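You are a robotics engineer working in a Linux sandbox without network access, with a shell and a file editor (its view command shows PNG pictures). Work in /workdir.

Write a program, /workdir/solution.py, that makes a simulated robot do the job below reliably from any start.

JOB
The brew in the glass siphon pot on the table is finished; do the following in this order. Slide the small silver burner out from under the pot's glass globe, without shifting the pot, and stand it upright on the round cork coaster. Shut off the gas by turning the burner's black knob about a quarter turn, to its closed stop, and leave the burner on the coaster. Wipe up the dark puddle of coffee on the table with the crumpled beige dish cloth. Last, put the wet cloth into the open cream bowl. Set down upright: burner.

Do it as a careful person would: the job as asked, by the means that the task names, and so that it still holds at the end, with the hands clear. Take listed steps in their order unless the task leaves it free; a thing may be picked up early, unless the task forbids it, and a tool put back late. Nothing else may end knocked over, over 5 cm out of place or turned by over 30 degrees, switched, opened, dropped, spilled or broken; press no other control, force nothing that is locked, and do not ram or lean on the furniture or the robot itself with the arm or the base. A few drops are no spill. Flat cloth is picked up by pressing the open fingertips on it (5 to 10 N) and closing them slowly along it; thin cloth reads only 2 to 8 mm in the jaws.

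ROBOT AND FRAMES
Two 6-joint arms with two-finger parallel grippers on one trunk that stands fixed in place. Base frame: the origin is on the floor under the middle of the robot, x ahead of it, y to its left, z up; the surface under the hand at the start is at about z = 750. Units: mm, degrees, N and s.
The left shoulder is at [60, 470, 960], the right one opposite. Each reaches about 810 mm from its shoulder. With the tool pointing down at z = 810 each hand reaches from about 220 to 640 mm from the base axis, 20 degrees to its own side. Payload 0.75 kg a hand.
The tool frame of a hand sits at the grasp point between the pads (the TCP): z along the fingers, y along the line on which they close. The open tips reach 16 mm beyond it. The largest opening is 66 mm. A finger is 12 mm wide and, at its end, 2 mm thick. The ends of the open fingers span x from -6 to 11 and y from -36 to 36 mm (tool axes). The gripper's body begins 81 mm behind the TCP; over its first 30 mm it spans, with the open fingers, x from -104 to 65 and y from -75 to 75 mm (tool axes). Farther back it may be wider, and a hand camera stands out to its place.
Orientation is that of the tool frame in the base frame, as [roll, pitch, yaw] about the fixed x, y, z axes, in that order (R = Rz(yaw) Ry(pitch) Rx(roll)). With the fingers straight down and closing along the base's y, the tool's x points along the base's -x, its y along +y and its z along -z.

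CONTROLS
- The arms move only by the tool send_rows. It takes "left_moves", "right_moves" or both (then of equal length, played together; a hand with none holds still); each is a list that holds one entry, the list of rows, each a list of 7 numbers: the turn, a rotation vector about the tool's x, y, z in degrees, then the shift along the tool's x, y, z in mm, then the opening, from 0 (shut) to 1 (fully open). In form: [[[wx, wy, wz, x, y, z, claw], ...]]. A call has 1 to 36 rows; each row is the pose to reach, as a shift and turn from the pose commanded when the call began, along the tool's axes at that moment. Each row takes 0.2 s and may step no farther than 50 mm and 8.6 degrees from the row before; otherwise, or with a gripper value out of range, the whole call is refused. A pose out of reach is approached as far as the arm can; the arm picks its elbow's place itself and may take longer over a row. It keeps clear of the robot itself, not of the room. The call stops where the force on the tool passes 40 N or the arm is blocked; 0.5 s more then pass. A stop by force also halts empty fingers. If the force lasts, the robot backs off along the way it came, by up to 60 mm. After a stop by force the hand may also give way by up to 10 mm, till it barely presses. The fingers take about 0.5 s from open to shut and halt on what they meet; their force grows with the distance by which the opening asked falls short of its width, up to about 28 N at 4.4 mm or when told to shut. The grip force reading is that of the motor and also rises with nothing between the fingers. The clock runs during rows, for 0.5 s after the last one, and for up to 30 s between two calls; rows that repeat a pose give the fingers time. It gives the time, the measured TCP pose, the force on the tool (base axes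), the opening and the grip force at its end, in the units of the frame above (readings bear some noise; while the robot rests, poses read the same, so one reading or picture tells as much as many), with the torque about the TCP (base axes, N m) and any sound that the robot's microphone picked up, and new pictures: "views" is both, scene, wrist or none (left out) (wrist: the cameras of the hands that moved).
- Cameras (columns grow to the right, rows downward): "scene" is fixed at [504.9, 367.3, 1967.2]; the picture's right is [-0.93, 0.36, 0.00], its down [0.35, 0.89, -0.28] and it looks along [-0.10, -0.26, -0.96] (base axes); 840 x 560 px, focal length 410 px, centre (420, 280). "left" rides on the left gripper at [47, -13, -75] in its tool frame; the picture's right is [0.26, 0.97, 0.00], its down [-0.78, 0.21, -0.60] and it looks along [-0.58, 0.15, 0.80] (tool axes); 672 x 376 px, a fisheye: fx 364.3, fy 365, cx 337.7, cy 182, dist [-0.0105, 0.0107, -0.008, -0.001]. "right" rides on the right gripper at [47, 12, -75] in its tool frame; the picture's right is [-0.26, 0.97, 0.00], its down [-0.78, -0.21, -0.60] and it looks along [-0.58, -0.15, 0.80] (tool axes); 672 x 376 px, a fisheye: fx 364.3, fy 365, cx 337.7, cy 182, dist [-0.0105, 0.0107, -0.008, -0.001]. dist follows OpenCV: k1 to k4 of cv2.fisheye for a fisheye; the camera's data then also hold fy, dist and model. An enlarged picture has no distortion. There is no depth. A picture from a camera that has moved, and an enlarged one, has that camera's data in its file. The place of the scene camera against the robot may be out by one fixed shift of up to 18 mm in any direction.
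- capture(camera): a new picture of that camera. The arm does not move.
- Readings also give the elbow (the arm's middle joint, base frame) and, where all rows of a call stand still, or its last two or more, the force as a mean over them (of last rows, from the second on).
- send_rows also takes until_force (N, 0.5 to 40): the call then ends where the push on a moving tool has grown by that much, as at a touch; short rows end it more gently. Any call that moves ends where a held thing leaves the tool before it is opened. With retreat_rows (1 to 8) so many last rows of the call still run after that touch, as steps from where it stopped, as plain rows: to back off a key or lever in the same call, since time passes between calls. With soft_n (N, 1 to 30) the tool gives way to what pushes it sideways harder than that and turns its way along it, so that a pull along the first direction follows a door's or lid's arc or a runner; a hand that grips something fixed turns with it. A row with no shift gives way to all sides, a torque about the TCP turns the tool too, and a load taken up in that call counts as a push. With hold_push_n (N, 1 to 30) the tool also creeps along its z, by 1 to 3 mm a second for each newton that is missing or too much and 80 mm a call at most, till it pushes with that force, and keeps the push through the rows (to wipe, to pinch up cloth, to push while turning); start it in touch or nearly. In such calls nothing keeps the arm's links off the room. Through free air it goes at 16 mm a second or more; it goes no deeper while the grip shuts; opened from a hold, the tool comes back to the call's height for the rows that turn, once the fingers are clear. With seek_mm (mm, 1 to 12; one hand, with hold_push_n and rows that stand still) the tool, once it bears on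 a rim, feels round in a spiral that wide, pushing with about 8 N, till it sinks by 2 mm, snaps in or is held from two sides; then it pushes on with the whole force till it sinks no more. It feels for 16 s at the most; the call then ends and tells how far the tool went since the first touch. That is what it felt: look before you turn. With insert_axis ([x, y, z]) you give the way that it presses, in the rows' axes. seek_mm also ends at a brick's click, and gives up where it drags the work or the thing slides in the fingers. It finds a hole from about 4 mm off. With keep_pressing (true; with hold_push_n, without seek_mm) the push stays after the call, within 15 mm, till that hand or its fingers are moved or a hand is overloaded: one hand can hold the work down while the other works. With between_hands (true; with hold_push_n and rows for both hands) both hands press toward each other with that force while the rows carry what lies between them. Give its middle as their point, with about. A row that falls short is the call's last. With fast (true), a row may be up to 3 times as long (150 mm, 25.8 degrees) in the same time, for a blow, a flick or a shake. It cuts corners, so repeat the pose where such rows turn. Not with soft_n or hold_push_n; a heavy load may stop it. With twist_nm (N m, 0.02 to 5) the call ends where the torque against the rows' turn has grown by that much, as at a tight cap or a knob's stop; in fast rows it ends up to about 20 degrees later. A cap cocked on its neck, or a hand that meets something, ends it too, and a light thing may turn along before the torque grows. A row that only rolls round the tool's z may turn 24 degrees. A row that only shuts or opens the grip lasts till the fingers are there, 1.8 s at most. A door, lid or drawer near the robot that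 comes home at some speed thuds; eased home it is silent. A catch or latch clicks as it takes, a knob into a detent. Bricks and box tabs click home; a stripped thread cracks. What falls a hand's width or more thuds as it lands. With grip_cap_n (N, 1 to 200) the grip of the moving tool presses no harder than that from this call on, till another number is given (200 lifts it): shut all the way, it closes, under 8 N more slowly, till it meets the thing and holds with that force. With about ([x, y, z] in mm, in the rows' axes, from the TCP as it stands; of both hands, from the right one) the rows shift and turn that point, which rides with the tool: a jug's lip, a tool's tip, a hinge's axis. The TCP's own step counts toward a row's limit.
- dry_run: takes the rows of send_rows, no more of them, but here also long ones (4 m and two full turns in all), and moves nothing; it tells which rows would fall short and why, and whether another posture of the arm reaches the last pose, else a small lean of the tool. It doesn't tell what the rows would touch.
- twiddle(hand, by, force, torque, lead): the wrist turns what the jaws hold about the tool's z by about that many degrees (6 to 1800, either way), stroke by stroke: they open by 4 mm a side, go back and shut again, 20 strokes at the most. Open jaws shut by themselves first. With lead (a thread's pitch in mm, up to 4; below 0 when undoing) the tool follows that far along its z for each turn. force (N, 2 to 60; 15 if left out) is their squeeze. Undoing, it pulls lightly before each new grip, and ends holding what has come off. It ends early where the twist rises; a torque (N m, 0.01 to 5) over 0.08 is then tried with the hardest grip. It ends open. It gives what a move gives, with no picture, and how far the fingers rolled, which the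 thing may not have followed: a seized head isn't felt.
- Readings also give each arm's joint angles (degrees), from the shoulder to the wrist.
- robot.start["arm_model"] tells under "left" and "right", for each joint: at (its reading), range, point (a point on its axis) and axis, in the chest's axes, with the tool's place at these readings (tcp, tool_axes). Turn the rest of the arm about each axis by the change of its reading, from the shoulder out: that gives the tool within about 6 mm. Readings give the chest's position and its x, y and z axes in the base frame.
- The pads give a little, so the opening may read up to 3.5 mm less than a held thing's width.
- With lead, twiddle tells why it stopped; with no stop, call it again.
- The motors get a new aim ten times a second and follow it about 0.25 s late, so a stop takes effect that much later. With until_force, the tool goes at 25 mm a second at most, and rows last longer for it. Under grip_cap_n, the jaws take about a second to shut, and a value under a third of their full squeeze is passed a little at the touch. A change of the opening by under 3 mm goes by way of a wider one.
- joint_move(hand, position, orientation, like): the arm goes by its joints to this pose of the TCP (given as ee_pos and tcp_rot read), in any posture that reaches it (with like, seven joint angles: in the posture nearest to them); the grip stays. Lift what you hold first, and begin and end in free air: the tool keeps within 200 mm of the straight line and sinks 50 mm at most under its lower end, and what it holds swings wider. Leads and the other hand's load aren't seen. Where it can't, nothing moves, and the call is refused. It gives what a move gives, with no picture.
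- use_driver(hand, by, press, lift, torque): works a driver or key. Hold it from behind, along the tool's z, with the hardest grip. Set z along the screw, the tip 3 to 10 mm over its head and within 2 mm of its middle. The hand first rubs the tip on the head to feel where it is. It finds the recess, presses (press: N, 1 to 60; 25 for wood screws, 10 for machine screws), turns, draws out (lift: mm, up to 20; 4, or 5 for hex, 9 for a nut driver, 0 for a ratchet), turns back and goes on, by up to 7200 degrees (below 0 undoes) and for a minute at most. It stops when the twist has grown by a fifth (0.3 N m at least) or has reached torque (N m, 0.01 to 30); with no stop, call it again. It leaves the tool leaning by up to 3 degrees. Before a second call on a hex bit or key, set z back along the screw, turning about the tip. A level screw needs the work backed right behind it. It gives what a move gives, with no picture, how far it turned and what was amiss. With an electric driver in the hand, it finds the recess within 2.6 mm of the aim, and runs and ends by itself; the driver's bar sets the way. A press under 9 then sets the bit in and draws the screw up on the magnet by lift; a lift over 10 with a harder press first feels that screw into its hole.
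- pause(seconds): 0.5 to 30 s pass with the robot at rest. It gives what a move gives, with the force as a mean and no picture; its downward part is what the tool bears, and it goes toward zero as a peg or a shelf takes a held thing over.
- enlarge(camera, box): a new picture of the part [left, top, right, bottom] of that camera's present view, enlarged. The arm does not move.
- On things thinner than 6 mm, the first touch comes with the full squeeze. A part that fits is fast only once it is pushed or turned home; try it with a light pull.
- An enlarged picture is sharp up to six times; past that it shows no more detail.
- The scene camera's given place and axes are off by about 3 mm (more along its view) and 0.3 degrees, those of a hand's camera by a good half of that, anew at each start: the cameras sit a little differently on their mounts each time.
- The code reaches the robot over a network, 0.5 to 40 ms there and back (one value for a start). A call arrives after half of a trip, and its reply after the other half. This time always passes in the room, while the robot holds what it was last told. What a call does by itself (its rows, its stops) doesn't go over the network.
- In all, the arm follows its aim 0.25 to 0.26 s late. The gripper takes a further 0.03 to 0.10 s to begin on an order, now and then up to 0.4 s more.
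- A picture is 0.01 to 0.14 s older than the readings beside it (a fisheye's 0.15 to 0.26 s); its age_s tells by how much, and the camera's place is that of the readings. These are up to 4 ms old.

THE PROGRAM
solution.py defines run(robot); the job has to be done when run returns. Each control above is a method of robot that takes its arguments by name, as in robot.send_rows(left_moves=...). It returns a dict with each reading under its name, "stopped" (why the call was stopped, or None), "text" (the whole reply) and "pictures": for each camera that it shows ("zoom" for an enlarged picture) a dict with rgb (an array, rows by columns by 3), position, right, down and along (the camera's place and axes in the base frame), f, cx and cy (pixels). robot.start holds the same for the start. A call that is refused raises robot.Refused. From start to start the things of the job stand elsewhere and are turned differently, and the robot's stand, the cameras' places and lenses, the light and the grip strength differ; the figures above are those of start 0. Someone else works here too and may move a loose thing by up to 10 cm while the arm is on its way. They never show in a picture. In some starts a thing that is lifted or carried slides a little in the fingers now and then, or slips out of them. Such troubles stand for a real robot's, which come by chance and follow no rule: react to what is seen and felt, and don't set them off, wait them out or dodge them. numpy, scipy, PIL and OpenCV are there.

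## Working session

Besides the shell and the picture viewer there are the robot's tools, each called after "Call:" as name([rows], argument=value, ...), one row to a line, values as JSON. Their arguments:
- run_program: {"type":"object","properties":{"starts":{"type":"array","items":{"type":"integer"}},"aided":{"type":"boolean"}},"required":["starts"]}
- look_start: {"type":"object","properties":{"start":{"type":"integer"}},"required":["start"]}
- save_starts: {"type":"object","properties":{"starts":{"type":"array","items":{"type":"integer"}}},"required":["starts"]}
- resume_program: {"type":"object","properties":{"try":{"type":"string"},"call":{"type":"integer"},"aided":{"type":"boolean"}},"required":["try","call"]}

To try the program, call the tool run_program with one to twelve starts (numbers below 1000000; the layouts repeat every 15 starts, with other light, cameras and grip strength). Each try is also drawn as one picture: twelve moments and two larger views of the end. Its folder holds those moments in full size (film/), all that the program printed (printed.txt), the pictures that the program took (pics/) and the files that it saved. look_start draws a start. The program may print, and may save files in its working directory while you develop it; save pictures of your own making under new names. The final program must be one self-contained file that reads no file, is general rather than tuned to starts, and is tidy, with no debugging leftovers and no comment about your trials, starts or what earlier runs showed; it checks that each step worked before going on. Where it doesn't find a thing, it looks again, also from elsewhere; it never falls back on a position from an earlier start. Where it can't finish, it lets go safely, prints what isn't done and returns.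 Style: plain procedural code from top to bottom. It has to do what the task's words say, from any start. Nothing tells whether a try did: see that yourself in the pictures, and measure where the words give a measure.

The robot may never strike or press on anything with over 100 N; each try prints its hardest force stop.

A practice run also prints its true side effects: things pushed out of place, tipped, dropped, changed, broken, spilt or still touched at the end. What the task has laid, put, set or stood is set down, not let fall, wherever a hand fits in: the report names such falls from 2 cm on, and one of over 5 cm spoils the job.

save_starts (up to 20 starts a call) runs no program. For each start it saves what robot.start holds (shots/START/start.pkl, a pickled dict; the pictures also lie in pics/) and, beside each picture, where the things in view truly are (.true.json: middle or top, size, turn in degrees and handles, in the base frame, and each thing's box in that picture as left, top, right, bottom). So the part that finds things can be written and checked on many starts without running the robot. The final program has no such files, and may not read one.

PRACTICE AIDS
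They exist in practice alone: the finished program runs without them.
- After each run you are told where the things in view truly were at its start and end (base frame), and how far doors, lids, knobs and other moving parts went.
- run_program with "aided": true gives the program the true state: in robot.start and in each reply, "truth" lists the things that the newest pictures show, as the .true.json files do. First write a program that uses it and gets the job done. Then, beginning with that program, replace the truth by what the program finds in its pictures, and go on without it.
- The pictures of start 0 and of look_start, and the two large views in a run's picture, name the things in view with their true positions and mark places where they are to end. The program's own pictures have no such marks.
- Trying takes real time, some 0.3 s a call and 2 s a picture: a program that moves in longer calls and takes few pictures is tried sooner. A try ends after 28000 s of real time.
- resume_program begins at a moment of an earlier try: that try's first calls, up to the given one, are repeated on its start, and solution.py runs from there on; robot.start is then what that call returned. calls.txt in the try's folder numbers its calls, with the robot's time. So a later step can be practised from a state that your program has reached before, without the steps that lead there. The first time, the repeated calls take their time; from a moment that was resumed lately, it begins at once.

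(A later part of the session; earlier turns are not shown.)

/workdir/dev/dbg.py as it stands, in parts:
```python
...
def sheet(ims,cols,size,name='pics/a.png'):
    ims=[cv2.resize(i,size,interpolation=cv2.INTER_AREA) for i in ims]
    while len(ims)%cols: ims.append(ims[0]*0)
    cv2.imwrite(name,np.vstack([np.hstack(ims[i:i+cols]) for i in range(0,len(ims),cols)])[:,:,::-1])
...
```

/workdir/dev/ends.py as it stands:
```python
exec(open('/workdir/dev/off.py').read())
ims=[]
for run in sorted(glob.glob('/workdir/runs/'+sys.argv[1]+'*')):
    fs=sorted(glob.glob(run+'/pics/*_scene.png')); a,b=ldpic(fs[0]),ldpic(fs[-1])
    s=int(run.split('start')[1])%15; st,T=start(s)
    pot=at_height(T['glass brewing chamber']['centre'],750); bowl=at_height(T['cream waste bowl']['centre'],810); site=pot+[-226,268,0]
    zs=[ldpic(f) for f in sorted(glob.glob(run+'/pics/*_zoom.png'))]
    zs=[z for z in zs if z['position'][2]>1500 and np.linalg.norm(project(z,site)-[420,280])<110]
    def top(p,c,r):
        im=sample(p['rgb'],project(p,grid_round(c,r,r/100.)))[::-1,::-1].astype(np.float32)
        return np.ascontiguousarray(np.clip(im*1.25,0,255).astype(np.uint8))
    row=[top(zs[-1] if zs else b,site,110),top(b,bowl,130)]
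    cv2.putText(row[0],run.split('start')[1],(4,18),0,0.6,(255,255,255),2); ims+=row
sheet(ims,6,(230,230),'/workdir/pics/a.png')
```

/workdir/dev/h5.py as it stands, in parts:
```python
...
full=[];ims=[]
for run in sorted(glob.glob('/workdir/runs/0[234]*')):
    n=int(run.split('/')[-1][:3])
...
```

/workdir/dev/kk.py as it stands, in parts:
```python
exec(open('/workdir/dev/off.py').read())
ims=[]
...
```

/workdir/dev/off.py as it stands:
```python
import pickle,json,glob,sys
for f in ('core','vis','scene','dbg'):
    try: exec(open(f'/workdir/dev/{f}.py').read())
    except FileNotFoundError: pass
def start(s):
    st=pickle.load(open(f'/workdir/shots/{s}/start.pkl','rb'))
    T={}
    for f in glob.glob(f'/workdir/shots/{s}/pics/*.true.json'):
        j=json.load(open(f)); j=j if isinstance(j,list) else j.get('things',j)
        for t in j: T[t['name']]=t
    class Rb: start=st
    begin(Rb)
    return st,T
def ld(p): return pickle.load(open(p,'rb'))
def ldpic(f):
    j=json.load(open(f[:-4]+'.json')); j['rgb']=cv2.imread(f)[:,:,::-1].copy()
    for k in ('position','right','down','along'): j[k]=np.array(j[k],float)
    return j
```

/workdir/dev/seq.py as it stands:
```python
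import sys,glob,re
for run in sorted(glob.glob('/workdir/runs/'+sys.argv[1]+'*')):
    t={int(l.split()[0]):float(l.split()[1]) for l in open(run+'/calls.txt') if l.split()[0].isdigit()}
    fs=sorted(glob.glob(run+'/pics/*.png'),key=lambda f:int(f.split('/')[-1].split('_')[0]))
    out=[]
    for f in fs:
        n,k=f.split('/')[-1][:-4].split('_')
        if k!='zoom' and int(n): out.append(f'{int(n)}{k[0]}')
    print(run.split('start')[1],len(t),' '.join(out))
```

Call:
run_program(starts=[48053,49059,50065,51071,52077,53083,54089,55095,56101,57107,58113,59119])

```text
start 48053: the program ran to its end; ended at 372 s after 225 calls; force stops 0; side effects: none; picture: runs/042_start48053/film.png
truly, at the start (base frame, mm): butane burner middle [530.0, -20.0, 792.0], turned -180.0 degrees; coaster middle [235.0, -126.0, 753.0], turned -138.0 degrees; gas knob middle [530.0, 17.0, 789.0], turned to 90.0 degrees (shut 0.0, open 120.0); beige dish cloth middle [496.0, 339.0, 761.0], its own corners [[521.0, 316.0, 753.0], [459.0, 205.0, 754.0], [369.0, 423.0, 754.0], [605.0, 438.0, 755.0]], 68% lying open; cream waste bowl middle [398.0, 510.0, 784.0], turned -48.0 degrees; glass brewing chamber middle [530.0, -20.0, 979.0], turned 180.0 degrees; paper towel middle [421.0, -283.0, 753.0], its own corners [[538.0, -254.0, 752.0], [342.0, -205.0, 760.0], [311.0, -315.0, 751.0], [514.0, -365.0, 751.0]], 93% lying open; igniter button middle [530.0, -53.0, 795.0], slid to -0.0 (shut 0.0, open 4.0); bamboo stirring paddle middle [477.0, -296.0, 772.0], turned 142.0 degrees; black chamber stand middle [438.0, -314.0, 786.0], turned -180.0 degrees; glass siphon pot middle [554.0, -20.0, 850.0], turned 180.0 degrees; black coffee scoop middle [370.0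, -380.0, 756.0], turned 142.0 degrees; smoked plastic grounds cup middle [259.0, -371.0, 778.0], turned 172.0 degrees
truly, at the end (base frame, mm): butane burner middle [239.0, -116.0, 798.0], turned 148.0 degrees; coaster middle [235.0, -118.0, 753.0], turned -138.0 degrees; gas knob middle [259.0, -84.0, 795.0], turned to -0.0 degrees (shut 0.0, open 120.0); beige dish cloth middle [408.0, 508.0, 791.0], its own corners [[404.0, 507.0, 760.0], [376.0, 523.0, 760.0], [367.0, 476.0, 773.0], [398.0, 536.0, 760.0]], 17% lying open; cream waste bowl middle [398.0, 510.0, 784.0], turned -48.0 degrees; black chamber stand middle [438.0, -314.0, 786.0], turned -180.0 degrees; bamboo stirring paddle middle [477.0, -296.0, 772.0], turned 142.0 degrees; black coffee scoop middle [370.0, -380.0, 756.0], turned 142.0 degrees; paper towel middle [421.0, -283.0, 753.0], its own corners [[538.0, -254.0, 752.0], [342.0, -205.0, 760.0], [311.0, -315.0, 751.0], [514.0, -365.0, 751.0]], 93% lying open; smoked plastic grounds cup middle [259.0, -371.0, 778.0], turned 172.0 degrees; glass brewing chamber middle [530.0, -20.0, 979.0], turned 180.0 degrees; igniter button middle [221.0, -144.0, 801.0], slid to -0.0 (shut 0.0, open 4.0); glass siphon pot middle [554.0, -20.0, 850.0], turned 180.0 degrees
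truly, parts that move: gas knob turns from 0 (shut) to 120 (open) degrees: 90 at the start, -0 to 90 on the way, -0 at the end; igniter button slides from 0 (shut) to 4 (open) mm: -0 at the start, -0 to -0 on the way, -0 at the end
The job is done.

start 49059: the program ran to its end; ended at 402 s after 247 calls; force stops 0; side effects: none; picture: runs/042_start49059/film.png
truly, at the start (base frame, mm): butane burner middle [530.0, 30.0, 792.0], turned 180.0 degrees; coaster middle [276.0, -69.0, 753.0], turned -69.0 degrees; beige dish cloth middle [496.0, 388.0, 761.0], its own corners [[522.0, 366.0, 753.0], [460.0, 255.0, 754.0], [369.0, 473.0, 754.0], [605.0, 487.0, 755.0]], 68% lying open; cream waste bowl middle [293.0, 630.0, 784.0], turned -152.0 degrees; glass brewing chamber middle [530.0, 30.0, 979.0], turned 180.0 degrees; glass siphon pot middle [554.0, 30.0, 850.0], turned 180.0 degrees; paper towel middle [421.0, -234.0, 753.0], its own corners [[538.0, -204.0, 752.0], [342.0, -155.0, 760.0], [310.0, -265.0, 751.0], [514.0, -315.0, 751.0]], 93% lying open; bamboo stirring paddle middle [477.0, -246.0, 772.0], turned 142.0 degrees; black chamber stand middle [438.0, -264.0, 786.0], turned 180.0 degrees; black coffee scoop middle [370.0, -330.0, 756.0], turned 142.0 degrees; smoked plastic grounds cup middle [259.0, -321.0, 778.0], turned 172.0 degrees
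truly, at the end (base frame, mm): butane burner middle [277.0, -83.0, 798.0], turned 169.0 degrees; coaster middle [276.0, -83.0, 753.0], turned -68.0 degrees; gas knob middle [284.0, -46.0, 795.0], turned to 0.0 degrees (shut 0.0, open 120.0); beige dish cloth middle [287.0, 618.0, 791.0], its own corners [[294.0, 629.0, 761.0], [271.0, 640.0, 761.0], [287.0, 616.0, 761.0], [283.0, 651.0, 760.0]], 18% lying open; cream waste bowl middle [291.0, 626.0, 784.0], turned -146.0 degrees; black chamber stand middle [438.0, -264.0, 786.0], turned 180.0 degrees; black coffee scoop middle [370.0, -330.0, 756.0], turned 142.0 degrees; bamboo stirring paddle middle [477.0, -246.0, 772.0], turned 142.0 degrees; paper towel middle [421.0, -234.0, 753.0], its own corners [[538.0, -204.0, 752.0], [342.0, -155.0, 760.0], [310.0, -265.0, 751.0], [514.0, -315.0, 751.0]], 93% lying open; smoked plastic grounds cup middle [259.0, -321.0, 778.0], turned 172.0 degrees; igniter button middle [271.0, -115.0, 801.0], slid to -0.0 (shut 0.0, open 4.0); glass brewing chamber middle [530.0, 30.0, 979.0], turned 180.0 degrees
truly, parts that move: igniter button slides from 0 (shut) to 4 (open) mm: -0 at the start, -0 to -0 on the way, -0 at the end; gas knob turns from 0 (shut) to 120 (open) degrees: 90 at the start, -0 to 90 on the way, 0 at the end
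The job is done.

start 50065: the program ran to its end; ended at 322 s after 190 calls; force stops 0; side effects: none; picture: runs/042_start50065/film.png
truly, at the start (base frame, mm): butane burner middle [580.0, 30.0, 792.0], turned 180.0 degrees; coaster middle [421.0, -68.0, 753.0], turned 53.0 degrees; beige dish cloth middle [546.0, 388.0, 761.0], its own corners [[572.0, 366.0, 753.0], [510.0, 255.0, 754.0], [419.0, 473.0, 754.0], [655.0, 487.0, 755.0]], 68% lying open; cream waste bowl middle [286.0, 642.0, 784.0], turned 120.0 degrees; glass brewing chamber middle [580.0, 30.0, 979.0], turned 180.0 degrees; smoked plastic grounds cup middle [309.0, -321.0, 778.0], turned 172.0 degrees; paper towel middle [471.0, -234.0, 753.0], its own corners [[588.0, -204.0, 752.0], [392.0, -155.0, 760.0], [360.0, -265.0, 751.0], [564.0, -315.0, 751.0]], 93% lying open; black chamber stand middle [488.0, -264.0, 786.0], turned 180.0 degrees; black coffee scoop middle [420.0, -330.0, 756.0], turned 142.0 degrees; bamboo stirring paddle middle [527.0, -246.0, 772.0], turned 142.0 degrees; glass siphon pot middle [604.0, 30.0, 850.0], turned 180.0 degrees; igniter button middle [580.0, -3.0, 795.0], slid to -0.0 (shut 0.0, open 4.0)
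truly, at the end (base frame, mm): butane burner middle [420.0, -58.0, 798.0], turned -148.0 degrees; coaster middle [419.0, -64.0, 753.0], turned 52.0 degrees; gas knob middle [400.0, -26.0, 795.0], turned to -0.0 degrees (shut 0.0, open 120.0); beige dish cloth middle [293.0, 639.0, 789.0], its own corners [[291.0, 634.0, 762.0], [271.0, 605.0, 767.0], [234.0, 643.0, 779.0], [298.0, 656.0, 760.0]], 15% lying open; cream waste bowl middle [286.0, 642.0, 784.0], turned 120.0 degrees; black coffee scoop middle [420.0, -330.0, 756.0], turned 142.0 degrees; black chamber stand middle [488.0, -264.0, 786.0], turned 180.0 degrees; smoked plastic grounds cup middle [309.0, -321.0, 778.0], turned 172.0 degrees; bamboo stirring paddle middle [527.0, -246.0, 772.0], turned 142.0 degrees; paper towel middle [471.0, -234.0, 753.0], its own corners [[588.0, -204.0, 752.0], [392.0, -155.0, 760.0], [360.0, -265.0, 751.0], [564.0, -315.0, 751.0]], 93% lying open; igniter button middle [437.0, -86.0, 801.0], slid to -0.0 (shut 0.0, open 4.0)
truly, parts that move: igniter button slides from 0 (shut) to 4 (open) mm: -0 at the start, -0 to -0 on the way, -0 at the end; gas knob turns from 0 (shut) to 120 (open) degrees: 90 at the start, -0 to 90 on the way, -0 at the end
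The job is done.

start 51071: the program ran to its end; ended at 372 s after 232 calls; force stops 0; side effects: none; picture: runs/042_start51071/film.png
truly, at the start (base frame, mm): butane burner middle [530.0, 30.0, 792.0], turned -180.0 degrees; coaster middle [221.0, -117.0, 753.0], turned -28.0 degrees; gas knob middle [530.0, 67.0, 789.0], turned to 90.0 degrees (shut 0.0, open 120.0); beige dish cloth middle [496.0, 389.0, 761.0], its own corners [[521.0, 366.0, 753.0], [459.0, 255.0, 754.0], [369.0, 473.0, 754.0], [605.0, 488.0, 755.0]], 68% lying open; cream waste bowl middle [272.0, 542.0, 784.0], turned 65.0 degrees; glass brewing chamber middle [530.0, 30.0, 979.0], turned 180.0 degrees; igniter button middle [530.0, -3.0, 795.0], slid to -0.0 (shut 0.0, open 4.0); glass siphon pot middle [554.0, 30.0, 850.0], turned 180.0 degrees; paper towel middle [421.0, -233.0, 753.0], its own corners [[538.0, -204.0, 752.0], [342.0, -155.0, 760.0], [311.0, -265.0, 751.0], [514.0, -315.0, 751.0]], 93% lying open; bamboo stirring paddle middle [477.0, -246.0, 772.0], turned 142.0 degrees; black chamber stand middle [438.0, -264.0, 786.0], turned -180.0 degrees; black coffee scoop middle [370.0, -330.0, 756.0], turned 142.0 degrees; smoked plastic grounds cup middle [259.0, -321.0, 778.0], turned 172.0 degrees
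truly, at the end (base frame, mm): butane burner middle [228.0, -121.0, 798.0], turned 149.0 degrees; coaster middle [219.0, -120.0, 753.0], turned -30.0 degrees; gas knob middle [247.0, -89.0, 795.0], turned to 0.0 degrees (shut 0.0, open 120.0); beige dish cloth middle [276.0, 537.0, 790.0], its own corners [[287.0, 542.0, 761.0], [259.0, 531.0, 760.0], [240.0, 554.0, 770.0], [274.0, 558.0, 761.0]], 17% lying open; cream waste bowl middle [272.0, 542.0, 784.0], turned 66.0 degrees; black chamber stand middle [438.0, -264.0, 786.0], turned -180.0 degrees; black coffee scoop middle [370.0, -330.0, 756.0], turned 142.0 degrees; bamboo stirring paddle middle [477.0, -246.0, 772.0], turned 142.0 degrees; paper towel middle [421.0, -233.0, 753.0], its own corners [[538.0, -204.0, 752.0], [342.0, -155.0, 760.0], [311.0, -265.0, 751.0], [514.0, -315.0, 751.0]], 93% lying open; smoked plastic grounds cup middle [259.0, -321.0, 778.0], turned 172.0 degrees; igniter button middle [211.0, -150.0, 801.0], slid to -0.0 (shut 0.0, open 4.0); glass brewing chamber middle [530.0, 30.0, 979.0], turned 180.0 degrees
truly, parts that move: gas knob turns from 0 (shut) to 120 (open) degrees: 90 at the start, -0 to 90 on the way, 0 at the end; igniter button slides from 0 (shut) to 4 (open) mm: -0 at the start, -0 to -0 on the way, -0 at the end
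The job is done.

start 52077: the program ran to its end; ended at 371 s after 228 calls; force stops 0; side effects: none; picture: runs/042_start52077/film.png
truly, at the start (base frame, mm): butane burner middle [530.0, 30.0, 792.0], turned -180.0 degrees; coaster middle [236.0, -112.0, 753.0], turned 73.0 degrees; gas knob middle [530.0, 67.0, 789.0], turned to 90.0 degrees (shut 0.0, open 120.0); beige dish cloth middle [496.0, 389.0, 761.0], its own corners [[521.0, 366.0, 753.0], [459.0, 255.0, 754.0], [369.0, 473.0, 754.0], [605.0, 488.0, 755.0]], 68% lying open; cream waste bowl middle [358.0, 599.0, 784.0], turned 66.0 degrees; glass brewing chamber middle [530.0, 30.0, 979.0], turned 180.0 degrees; paper towel middle [421.0, -233.0, 753.0], its own corners [[538.0, -204.0, 752.0], [342.0, -155.0, 760.0], [311.0, -265.0, 751.0], [514.0, -315.0, 751.0]], 93% lying open; igniter button middle [530.0, -3.0, 795.0], slid to -0.0 (shut 0.0, open 4.0); bamboo stirring paddle middle [477.0, -246.0, 772.0], turned 142.0 degrees; black chamber stand middle [438.0, -264.0, 786.0], turned -180.0 degrees; glass siphon pot middle [554.0, 30.0, 850.0], turned 180.0 degrees; black coffee scoop middle [370.0, -330.0, 756.0], turned 142.0 degrees; smoked plastic grounds cup middle [259.0, -321.0, 778.0], turned 172.0 degrees
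truly, at the end (base frame, mm): butane burner middle [243.0, -117.0, 798.0], turned 148.0 degrees; coaster middle [237.0, -118.0, 753.0], turned 73.0 degrees; gas knob middle [263.0, -85.0, 795.0], turned to -0.0 degrees (shut 0.0, open 120.0); beige dish cloth middle [360.0, 596.0, 790.0], its own corners [[379.0, 603.0, 761.0], [337.0, 574.0, 762.0], [325.0, 614.0, 770.0], [368.0, 612.0, 761.0]], 17% lying open; cream waste bowl middle [358.0, 599.0, 784.0], turned 66.0 degrees; black chamber stand middle [438.0, -264.0, 786.0], turned -180.0 degrees; black coffee scoop middle [370.0, -330.0, 756.0], turned 142.0 degrees; bamboo stirring paddle middle [477.0, -246.0, 772.0], turned 142.0 degrees; paper towel middle [421.0, -233.0, 753.0], its own corners [[538.0, -204.0, 752.0], [342.0, -155.0, 760.0], [311.0, -265.0, 751.0], [514.0, -315.0, 751.0]], 93% lying open; smoked plastic grounds cup middle [259.0, -321.0, 778.0], turned 172.0 degrees; igniter button middle [225.0, -145.0, 801.0], slid to -0.0 (shut 0.0, open 4.0); glass brewing chamber middle [530.0, 30.0, 979.0], turned 180.0 degrees
truly, parts that move: gas knob turns from 0 (shut) to 120 (open) degrees: 90 at the start, -0 to 90 on the way, -0 at the end; igniter button slides from 0 (shut) to 4 (open) mm: -0 at the start, -0 to -0 on the way, -0 at the end
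The job is done.

start 53083: the program ran to its end; ended at 334 s after 196 calls; force stops 0; side effects: none; picture: runs/042_start53083/film.png
truly, at the start (base frame, mm): butane burner middle [580.0, 30.0, 792.0], turned 180.0 degrees; coaster middle [365.0, -7.0, 753.0], turned 39.0 degrees; gas knob middle [580.0, 67.0, 789.0], turned to 90.0 degrees (shut 0.0, open 120.0); beige dish cloth middle [545.0, 389.0, 761.0], its own corners [[572.0, 366.0, 753.0], [509.0, 255.0, 754.0], [424.0, 462.0, 772.0], [652.0, 489.0, 755.0]], 68% lying open; cream waste bowl middle [407.0, 517.0, 784.0], turned 3.0 degrees; glass brewing chamber middle [580.0, 30.0, 979.0], turned 180.0 degrees; paper towel middle [471.0, -234.0, 753.0], its own corners [[588.0, -204.0, 752.0], [392.0, -155.0, 760.0], [360.0, -265.0, 751.0], [564.0, -315.0, 751.0]], 93% lying open; black chamber stand middle [488.0, -264.0, 786.0], turned 180.0 degrees; smoked plastic grounds cup middle [309.0, -321.0, 778.0], turned 172.0 degrees; bamboo stirring paddle middle [527.0, -246.0, 772.0], turned 142.0 degrees; igniter button middle [580.0, -3.0, 795.0], slid to -0.0 (shut 0.0, open 4.0); black coffee scoop middle [420.0, -330.0, 756.0], turned 142.0 degrees; glass siphon pot middle [604.0, 30.0, 850.0], turned 180.0 degrees
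truly, at the end (base frame, mm): butane burner middle [368.0, 4.0, 798.0], turned -158.0 degrees; coaster middle [367.0, -2.0, 753.0], turned 38.0 degrees; gas knob middle [354.0, 39.0, 795.0], turned to 0.0 degrees (shut 0.0, open 120.0); beige dish cloth middle [416.0, 513.0, 791.0], its own corners [[406.0, 485.0, 762.0], [381.0, 508.0, 761.0], [388.0, 529.0, 761.0], [407.0, 535.0, 761.0]], 17% lying open; cream waste bowl middle [407.0, 517.0, 784.0], turned 3.0 degrees; black coffee scoop middle [420.0, -330.0, 756.0], turned 142.0 degrees; black chamber stand middle [488.0, -264.0, 786.0], turned 180.0 degrees; smoked plastic grounds cup middle [309.0, -321.0, 778.0], turned 172.0 degrees; bamboo stirring paddle middle [527.0, -246.0, 772.0], turned 142.0 degrees; paper towel middle [471.0, -234.0, 753.0], its own corners [[588.0, -204.0, 752.0], [392.0, -155.0, 760.0], [360.0, -265.0, 751.0], [564.0, -315.0, 751.0]], 93% lying open; igniter button middle [380.0, -26.0, 801.0], slid to -0.0 (shut 0.0, open 4.0); glass brewing chamber middle [580.0, 30.0, 979.0], turned 180.0 degrees
truly, parts that move: gas knob turns from 0 (shut) to 120 (open) degrees: 90 at the start, -0 to 90 on the way, 0 at the end; igniter button slides from 0 (shut) to 4 (open) mm: -0 at the start, -0 to -0 on the way, -0 at the end
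The job is done.

start 54089: the program ran to its end; ended at 387 s after 228 calls; force stops 0; side effects: none; picture: runs/042_start54089/film.png
truly, at the start (base frame, mm): butane burner middle [580.0, 30.0, 792.0], turned -180.0 degrees; coaster middle [267.0, -107.0, 753.0], turned -131.0 degrees; gas knob middle [580.0, 67.0, 789.0], turned to 90.0 degrees (shut 0.0, open 120.0); beige dish cloth middle [546.0, 389.0, 761.0], its own corners [[571.0, 366.0, 753.0], [509.0, 255.0, 754.0], [419.0, 473.0, 754.0], [655.0, 488.0, 755.0]], 68% lying open; cream waste bowl middle [269.0, 564.0, 784.0], turned -92.0 degrees; glass brewing chamber middle [580.0, 30.0, 979.0], turned 180.0 degrees; glass siphon pot middle [604.0, 30.0, 850.0], turned 180.0 degrees; igniter button middle [580.0, -3.0, 795.0], slid to -0.0 (shut 0.0, open 4.0); paper towel middle [471.0, -233.0, 753.0], its own corners [[588.0, -204.0, 752.0], [392.0, -155.0, 760.0], [361.0, -265.0, 751.0], [564.0, -315.0, 751.0]], 93% lying open; bamboo stirring paddle middle [527.0, -246.0, 772.0], turned 142.0 degrees; black chamber stand middle [488.0, -264.0, 786.0], turned -180.0 degrees; smoked plastic grounds cup middle [309.0, -321.0, 778.0], turned 172.0 degrees; black coffee scoop middle [420.0, -330.0, 756.0], turned 142.0 degrees
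truly, at the end (base frame, mm): butane burner middle [270.0, -104.0, 798.0], turned 157.0 degrees; coaster middle [270.0, -104.0, 753.0], turned -132.0 degrees; gas knob middle [284.0, -70.0, 795.0], turned to -0.0 degrees (shut 0.0, open 120.0); beige dish cloth middle [269.0, 578.0, 793.0], its own corners [[268.0, 576.0, 761.0], [238.0, 574.0, 760.0], [204.0, 585.0, 841.0], [298.0, 570.0, 768.0]], 19% lying open; cream waste bowl middle [269.0, 564.0, 784.0], turned -92.0 degrees; black coffee scoop middle [420.0, -330.0, 756.0], turned 142.0 degrees; black chamber stand middle [488.0, -264.0, 786.0], turned -180.0 degrees; smoked plastic grounds cup middle [309.0, -321.0, 778.0], turned 172.0 degrees; bamboo stirring paddle middle [527.0, -246.0, 772.0], turned 142.0 degrees; paper towel middle [471.0, -233.0, 753.0], its own corners [[588.0, -204.0, 752.0], [392.0, -155.0, 760.0], [361.0, -265.0, 751.0], [564.0, -315.0, 751.0]], 93% lying open; igniter button middle [257.0, -135.0, 801.0], slid to -0.0 (shut 0.0, open 4.0)
truly, parts that move: gas knob turns from 0 (shut) to 120 (open) degrees: 90 at the start, -0 to 90 on the way, -0 at the end; igniter button slides from 0 (shut) to 4 (open) mm: -0 at the start, -0 to -0 on the way, -0 at the end
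The job is done.

start 55095: the program ran to its end; ended at 355 s after 213 calls; force stops 0; side effects: none; picture: runs/042_start55095/film.png
truly, at the start (base frame, mm): butane burner middle [530.0, 30.0, 792.0], turned 180.0 degrees; coaster middle [347.0, -11.0, 753.0], turned -107.0 degrees; gas knob middle [530.0, 67.0, 789.0], turned to 90.0 degrees (shut 0.0, open 120.0); beige dish cloth middle [496.0, 388.0, 761.0], its own corners [[522.0, 366.0, 753.0], [460.0, 255.0, 754.0], [369.0, 473.0, 754.0], [605.0, 487.0, 755.0]], 68% lying open; cream waste bowl middle [405.0, 573.0, 784.0], turned 5.0 degrees; glass brewing chamber middle [530.0, 30.0, 979.0], turned 180.0 degrees; igniter button middle [530.0, -3.0, 795.0], slid to -0.0 (shut 0.0, open 4.0); glass siphon pot middle [554.0, 30.0, 850.0], turned 180.0 degrees; paper towel middle [421.0, -234.0, 753.0], its own corners [[538.0, -204.0, 752.0], [342.0, -155.0, 760.0], [310.0, -265.0, 751.0], [514.0, -315.0, 751.0]], 93% lying open; smoked plastic grounds cup middle [259.0, -321.0, 778.0], turned 172.0 degrees; black chamber stand middle [438.0, -264.0, 786.0], turned 180.0 degrees; bamboo stirring paddle middle [477.0, -246.0, 772.0], turned 142.0 degrees; black coffee scoop middle [370.0, -330.0, 756.0], turned 142.0 degrees
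truly, at the end (base frame, mm): butane burner middle [350.0, -5.0, 798.0], turned -167.0 degrees; coaster middle [349.0, -5.0, 753.0], turned -108.0 degrees; gas knob middle [342.0, 31.0, 795.0], turned to -0.0 degrees (shut 0.0, open 120.0); beige dish cloth middle [403.0, 575.0, 790.0], its own corners [[421.0, 563.0, 761.0], [382.0, 565.0, 761.0], [380.0, 555.0, 761.0], [408.0, 605.0, 762.0]], 18% lying open; cream waste bowl middle [405.0, 573.0, 784.0], turned 5.0 degrees; black chamber stand middle [438.0, -264.0, 786.0], turned 180.0 degrees; black coffee scoop middle [370.0, -330.0, 756.0], turned 142.0 degrees; bamboo stirring paddle middle [477.0, -246.0, 772.0], turned 142.0 degrees; paper towel middle [421.0, -234.0, 753.0], its own corners [[538.0, -204.0, 752.0], [342.0, -155.0, 760.0], [310.0, -265.0, 751.0], [514.0, -315.0, 751.0]], 93% lying open; smoked plastic grounds cup middle [259.0, -321.0, 778.0], turned 172.0 degrees; igniter button middle [358.0, -37.0, 801.0], slid to -0.0 (shut 0.0, open 4.0); glass brewing chamber middle [530.0, 29.0, 979.0], turned -179.0 degrees
truly, parts that move: gas knob turns from 0 (shut) to 120 (open) degrees: 90 at the start, -0 to 90 on the way, -0 at the end; igniter button slides from 0 (shut) to 4 (open) mm: -0 at the start, -0 to -0 on the way, -0 at the end
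The job is done.

start 56101: the program ran to its end; ended at 324 s after 192 calls; force stops 0; side effects: none; picture: runs/042_start56101/film.png
truly, at the start (base frame, mm): butane burner middle [580.0, -20.0, 792.0], turned 180.0 degrees; coaster middle [419.0, -97.0, 753.0], turned -51.0 degrees; gas knob middle [580.0, 17.0, 789.0], turned to 90.0 degrees (shut 0.0, open 120.0); beige dish cloth middle [546.0, 338.0, 761.0], its own corners [[571.0, 316.0, 753.0], [510.0, 205.0, 754.0], [419.0, 423.0, 754.0], [655.0, 437.0, 755.0]], 68% lying open; cream waste bowl middle [287.0, 493.0, 784.0], turned -166.0 degrees; glass brewing chamber middle [580.0, -20.0, 979.0], turned 180.0 degrees; igniter button middle [580.0, -53.0, 795.0], slid to -0.0 (shut 0.0, open 4.0); paper towel middle [471.0, -284.0, 753.0], its own corners [[588.0, -254.0, 752.0], [392.0, -205.0, 760.0], [360.0, -315.0, 751.0], [564.0, -365.0, 751.0]], 93% lying open; glass siphon pot middle [604.0, -20.0, 850.0], turned 180.0 degrees; smoked plastic grounds cup middle [309.0, -371.0, 778.0], turned 172.0 degrees; black chamber stand middle [488.0, -314.0, 786.0], turned 180.0 degrees; bamboo stirring paddle middle [527.0, -296.0, 772.0], turned 142.0 degrees; black coffee scoop middle [420.0, -380.0, 756.0], turned 142.0 degrees
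truly, at the end (base frame, mm): butane burner middle [416.0, -94.0, 798.0], turned -147.0 degrees; coaster middle [417.0, -97.0, 753.0], turned -52.0 degrees; gas knob middle [396.0, -63.0, 795.0], turned to -0.0 degrees (shut 0.0, open 120.0); beige dish cloth middle [295.0, 490.0, 791.0], its own corners [[285.0, 468.0, 766.0], [257.0, 500.0, 761.0], [255.0, 477.0, 769.0], [319.0, 533.0, 778.0]], 20% lying open; cream waste bowl middle [287.0, 493.0, 784.0], turned -166.0 degrees; black coffee scoop middle [420.0, -380.0, 756.0], turned 142.0 degrees; black chamber stand middle [488.0, -314.0, 786.0], turned 180.0 degrees; bamboo stirring paddle middle [527.0, -296.0, 772.0], turned 142.0 degrees; smoked plastic grounds cup middle [309.0, -371.0, 778.0], turned 172.0 degrees; paper towel middle [471.0, -284.0, 753.0], its own corners [[588.0, -254.0, 752.0], [392.0, -205.0, 760.0], [360.0, -315.0, 751.0], [564.0, -365.0, 751.0]], 93% lying open; igniter button middle [434.0, -122.0, 801.0], slid to -0.0 (shut 0.0, open 4.0); glass brewing chamber middle [580.0, -20.0, 979.0], turned 180.0 degrees
truly, parts that move: gas knob turns from 0 (shut) to 120 (open) degrees: 90 at the start, -0 to 90 on the way, -0 at the end; igniter button slides from 0 (shut) to 4 (open) mm: -0 at the start, -0 to -0 on the way, -0 at the end
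The job is done.

start 57107: the program ran to its end; ended at 295 s after 180 calls; force stops 0; side effects: none; picture: runs/042_start57107/film.png
truly, at the start (base frame, mm): butane burner middle [530.0, 30.0, 792.0], turned 180.0 degrees; coaster middle [389.0, 6.0, 753.0], turned -73.0 degrees; gas knob middle [530.0, 67.0, 789.0], turned to 90.0 degrees (shut 0.0, open 120.0); beige dish cloth middle [496.0, 388.0, 761.0], its own corners [[522.0, 366.0, 753.0], [460.0, 255.0, 754.0], [369.0, 473.0, 754.0], [605.0, 487.0, 755.0]], 68% lying open; cream waste bowl middle [302.0, 542.0, 784.0], turned 4.0 degrees; glass brewing chamber middle [530.0, 30.0, 979.0], turned 180.0 degrees; paper towel middle [421.0, -234.0, 753.0], its own corners [[538.0, -204.0, 752.0], [342.0, -155.0, 760.0], [310.0, -265.0, 751.0], [514.0, -315.0, 751.0]], 93% lying open; bamboo stirring paddle middle [477.0, -246.0, 772.0], turned 142.0 degrees; black chamber stand middle [438.0, -264.0, 786.0], turned 180.0 degrees; glass siphon pot middle [554.0, 30.0, 850.0], turned 180.0 degrees; black coffee scoop middle [370.0, -330.0, 756.0], turned 142.0 degrees; smoked plastic grounds cup middle [259.0, -321.0, 778.0], turned 172.0 degrees
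truly, at the end (base frame, mm): butane burner middle [390.0, 8.0, 798.0], turned -145.0 degrees; coaster middle [390.0, 8.0, 753.0], turned -73.0 degrees; gas knob middle [369.0, 39.0, 795.0], turned to -0.0 degrees (shut 0.0, open 120.0); beige dish cloth middle [307.0, 543.0, 790.0], its own corners [[304.0, 538.0, 760.0], [274.0, 517.0, 767.0], [260.0, 565.0, 775.0], [310.0, 551.0, 760.0]], 17% lying open; cream waste bowl middle [302.0, 542.0, 784.0], turned 4.0 degrees; black chamber stand middle [438.0, -264.0, 786.0], turned 180.0 degrees; black coffee scoop middle [370.0, -330.0, 756.0], turned 142.0 degrees; bamboo stirring paddle middle [477.0, -246.0, 772.0], turned 142.0 degrees; paper towel middle [421.0, -234.0, 753.0], its own corners [[538.0, -204.0, 752.0], [342.0, -155.0, 760.0], [310.0, -265.0, 751.0], [514.0, -315.0, 751.0]], 93% lying open; smoked plastic grounds cup middle [259.0, -321.0, 778.0], turned 172.0 degrees; glass brewing chamber middle [530.0, 30.0, 979.0], turned 180.0 degrees; igniter button middle [409.0, -19.0, 801.0], slid to -0.0 (shut 0.0, open 4.0)
truly, parts that move: gas knob turns from 0 (shut) to 120 (open) degrees: 90 at the start, -0 to 90 on the way, -0 at the end; igniter button slides from 0 (shut) to 4 (open) mm: -0 at the start, -0 to -0 on the way, -0 at the end
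The job is done.

start 58113: the program ran to its end; ended at 376 s after 233 calls; force stops 0; side effects: none; picture: runs/042_start58113/film.png
truly, at the start (base frame, mm): butane burner middle [530.0, 30.0, 792.0], turned 180.0 degrees; coaster middle [262.0, -79.0, 753.0], turned 7.0 degrees; gas knob middle [530.0, 67.0, 789.0], turned to 90.0 degrees (shut 0.0, open 120.0); beige dish cloth middle [496.0, 388.0, 761.0], its own corners [[522.0, 366.0, 753.0], [460.0, 255.0, 754.0], [369.0, 473.0, 754.0], [605.0, 487.0, 755.0]], 68% lying open; cream waste bowl middle [330.0, 669.0, 784.0], turned 87.0 degrees; glass brewing chamber middle [530.0, 30.0, 979.0], turned 180.0 degrees; igniter button middle [530.0, -3.0, 795.0], slid to -0.0 (shut 0.0, open 4.0); glass siphon pot middle [554.0, 30.0, 850.0], turned 180.0 degrees; paper towel middle [421.0, -234.0, 753.0], its own corners [[538.0, -204.0, 752.0], [342.0, -155.0, 760.0], [310.0, -265.0, 751.0], [514.0, -315.0, 751.0]], 93% lying open; bamboo stirring paddle middle [477.0, -246.0, 772.0], turned 142.0 degrees; black chamber stand middle [438.0, -264.0, 786.0], turned 180.0 degrees; black coffee scoop middle [370.0, -330.0, 756.0], turned 142.0 degrees; smoked plastic grounds cup middle [259.0, -321.0, 778.0], turned 172.0 degrees
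truly, at the end (base frame, mm): butane burner middle [263.0, -70.0, 798.0], turned 155.0 degrees; coaster middle [263.0, -76.0, 753.0], turned 8.0 degrees; gas knob middle [279.0, -37.0, 795.0], turned to -0.0 degrees (shut 0.0, open 120.0); beige dish cloth middle [340.0, 654.0, 793.0], its own corners [[350.0, 643.0, 760.0], [323.0, 648.0, 761.0], [303.0, 646.0, 764.0], [344.0, 693.0, 761.0]], 17% lying open; cream waste bowl middle [331.0, 665.0, 784.0], turned 88.0 degrees; black chamber stand middle [438.0, -264.0, 786.0], turned 180.0 degrees; black coffee scoop middle [370.0, -330.0, 756.0], turned 142.0 degrees; bamboo stirring paddle middle [477.0, -246.0, 772.0], turned 142.0 degrees; paper towel middle [421.0, -234.0, 753.0], its own corners [[538.0, -204.0, 752.0], [342.0, -155.0, 760.0], [310.0, -265.0, 751.0], [514.0, -315.0, 751.0]], 93% lying open; smoked plastic grounds cup middle [259.0, -321.0, 778.0], turned 172.0 degrees; igniter button middle [249.0, -100.0, 801.0], slid to -0.0 (shut 0.0, open 4.0); glass brewing chamber middle [530.0, 30.0, 979.0], turned 180.0 degrees
truly, parts that move: gas knob turns from 0 (shut) to 120 (open) degrees: 90 at the start, -0 to 90 on the way, -0 at the end; igniter button slides from 0 (shut) to 4 (open) mm: -0 at the start, -0 to -0 on the way, -0 at the end
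The job is done.

start 59119: the program ran to its end; ended at 359 s after 222 calls; force stops 0; side effects: none; picture: runs/042_start59119/film.png
truly, at the start (base frame, mm): butane burner middle [530.0, 80.0, 792.0], turned 180.0 degrees; coaster middle [312.0, 4.0, 753.0], turned -139.0 degrees; gas knob middle [530.0, 117.0, 789.0], turned to 90.0 degrees (shut 0.0, open 120.0); beige dish cloth middle [496.0, 438.0, 761.0], its own corners [[522.0, 416.0, 753.0], [460.0, 305.0, 754.0], [369.0, 523.0, 754.0], [605.0, 537.0, 755.0]], 68% lying open; cream waste bowl middle [358.0, 684.0, 784.0], turned 120.0 degrees; glass brewing chamber middle [530.0, 80.0, 979.0], turned 180.0 degrees; igniter button middle [530.0, 47.0, 795.0], slid to -0.0 (shut 0.0, open 4.0); glass siphon pot middle [554.0, 80.0, 850.0], turned 180.0 degrees; paper towel middle [421.0, -184.0, 753.0], its own corners [[538.0, -154.0, 752.0], [342.0, -105.0, 760.0], [311.0, -215.0, 751.0], [514.0, -265.0, 751.0]], 93% lying open; black chamber stand middle [438.0, -214.0, 786.0], turned 180.0 degrees; bamboo stirring paddle middle [477.0, -196.0, 772.0], turned 142.0 degrees; smoked plastic grounds cup middle [259.0, -271.0, 778.0], turned 172.0 degrees; black coffee scoop middle [370.0, -280.0, 756.0], turned 142.0 degrees
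truly, at the end (base frame, mm): butane burner middle [316.0, -3.0, 798.0], turned -169.0 degrees; coaster middle [315.0, -1.0, 753.0], turned -138.0 degrees; gas knob middle [309.0, 34.0, 795.0], turned to -0.0 degrees (shut 0.0, open 120.0); beige dish cloth middle [359.0, 693.0, 792.0], its own corners [[372.0, 668.0, 761.0], [327.0, 684.0, 761.0], [326.0, 634.0, 793.0], [373.0, 716.0, 764.0]], 16% lying open; cream waste bowl middle [358.0, 684.0, 784.0], turned 120.0 degrees; black coffee scoop middle [370.0, -280.0, 756.0], turned 142.0 degrees; black chamber stand middle [438.0, -214.0, 786.0], turned 180.0 degrees; bamboo stirring paddle middle [477.0, -196.0, 772.0], turned 142.0 degrees; smoked plastic grounds cup middle [259.0, -271.0, 778.0], turned 172.0 degrees; paper towel middle [421.0, -184.0, 753.0], its own corners [[538.0, -154.0, 752.0], [342.0, -105.0, 760.0], [311.0, -215.0, 751.0], [514.0, -265.0, 751.0]], 93% lying open; igniter button middle [323.0, -35.0, 801.0], slid to -0.0 (shut 0.0, open 4.0); glass brewing chamber middle [530.0, 80.0, 979.0], turned 180.0 degrees
truly, parts that move: gas knob turns from 0 (shut) to 120 (open) degrees: 90 at the start, -0 to 90 on the way, -0 at the end; igniter button slides from 0 (shut) to 4 (open) mm: -0 at the start, -0 to -0 on the way, -0 at the end
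The job is done.
```

```bash
cd /workdir; python3 dev/ends.py 042; python3 dev/seq.py 042
```

```text
48053 225 6s 8s 38s 84s 175s 177s 179l 182l 259s
49059 247 6s 8s 42s 87s 180s 182s 184l 187l 263s 283s
50065 190 6s 8s 42s 137s 139s 141l 145l 222s
51071 232 6s 8s 52s 95s 186s 188s 190l 193l 266s
52077 228 6s 8s 35s 82s 178s 180s 182l 185l 262s
53083 196 6s 8s 45s 142s 144s 146l 149l 228s
54089 228 6s 8s 38s 84s 178s 180s 182l 185l 261s
55095 213 6s 8s 69s 161s 163s 165l 168l 245s
56101 192 6s 8s 39s 137s 139s 141l 145l 223s
57107 180 6s 8s 37s 124s 126s 128l 132l 209s
58113 233 6s 8s 41s 94s 184s 186s 188l 191l 268s
59119 222 6s 8s 38s 84s 174s 176s 178l 181l 256s
```

View /workdir/pics/a.png

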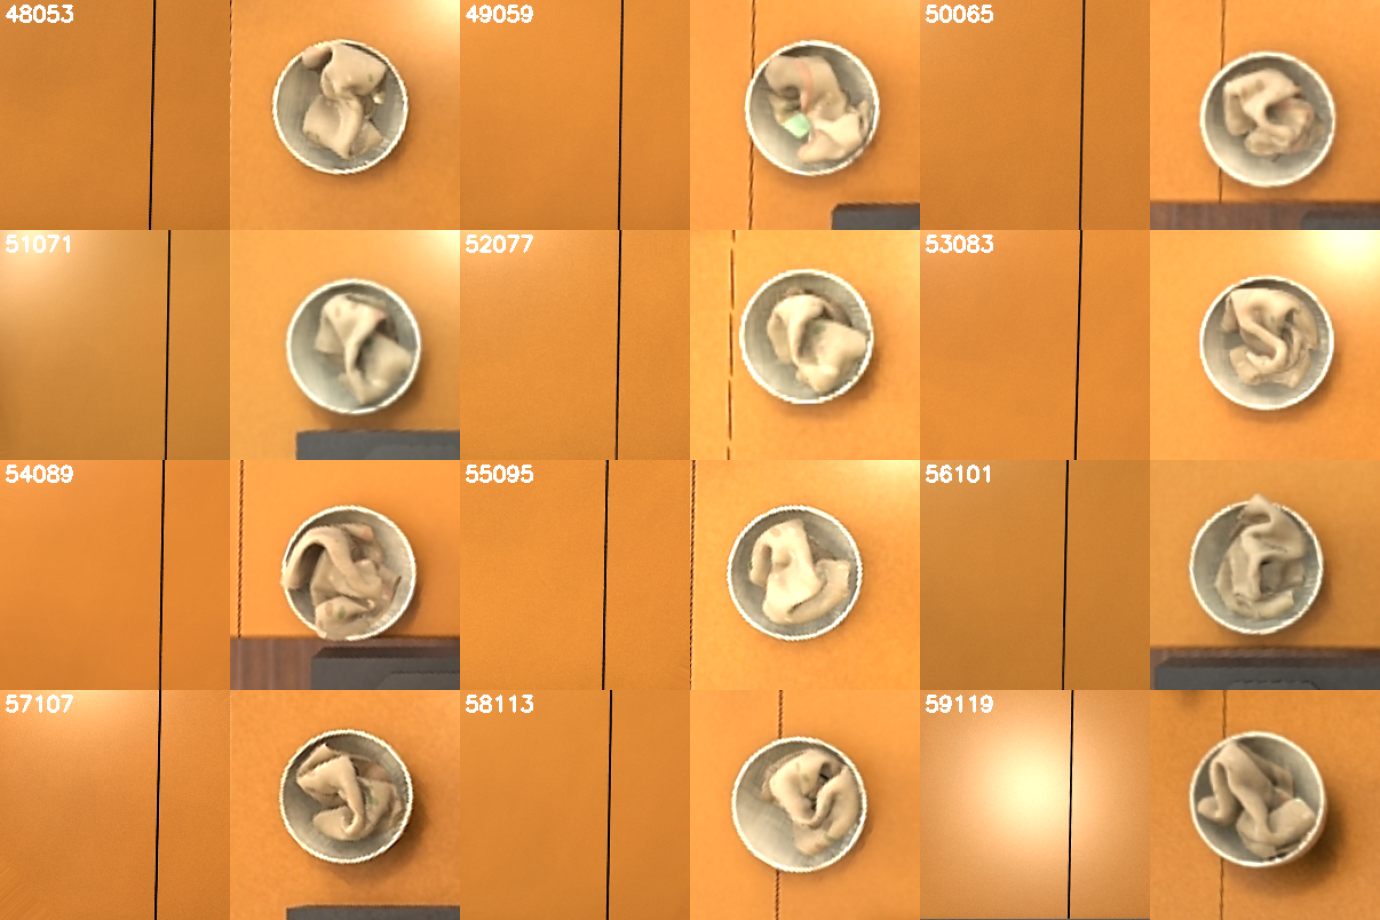

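```bash
cd /workdir; cat > dev/zs.py <<'EOF'
exec(open('/workdir/dev/off.py').read())
run=glob.glob('/workdir/runs/'+sys.argv[1])[0]; a,b=map(int,sys.argv[2:4])
num=lambda f:int(f.split('/')[-1].split('_')[0]); ims=[]
for f in sorted(glob.glob(run+'/pics/*_zoom.png'),key=num):
    if a<=num(f)<=b:
        p=ldpic(f); im=p['rgb'] if p['position'][2]>1500 else p['rgb'][::-1,::-1]
        im=cv2.resize(np.ascontiguousarray(im),(240,160),interpolation=cv2.INTER_AREA).astype(np.float32); im=np.clip(im*200/np.percentile(im.max(2),90),0,255).astype(np.uint8)
        cv2.putText(im,'%d %s'%(num(f),p['position'].round().astype(int).tolist()),(2,12),0,0.4,(0,255,0),1); ims.append(im)
sheet(ims,5,(240,160),'/workdir/pics/a.png')
EOF
python3 dev/zs.py 042_start55095 10 70; sed -n 9,62p runs/042_start55095/calls.txt | awk '{printf "%s:%s%s ",$1,$2,substr($4,1,1)}'
```

```text
9:8.5j 10:10.7s 11:10.7e 12:20.0s 13:21.3s 14:22.6s 15:23.9s 16:25.2s 17:25.3e 18:28.8s 19:30.1s 20:31.4s 21:32.8s 22:34.1s 23:35.4s 24:35.4e 25:39.0s 26:40.3s 27:40.3e 28:46.0s 29:47.4s 30:48.7s 31:50.0s 32:51.7s 33:54.0s 34:55.8s 35:57.7s 36:59.4s 37:59.4e 38:62.2j 39:62.2e 40:67.8j 41:69.9s 42:69.9e 43:74.8e 44:77.6s 45:78.9s 46:78.9e 47:82.0s 48:82.0e 49:85.0s 50:86.3s 51:86.4e 52:91.4s 53:93.2s 54:95.1s 55:98.0s 56:98.0c 57:98.2d 58:100.5s 59:100.5e 60:101.6d 61:102.9s 62:102.9e 
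```

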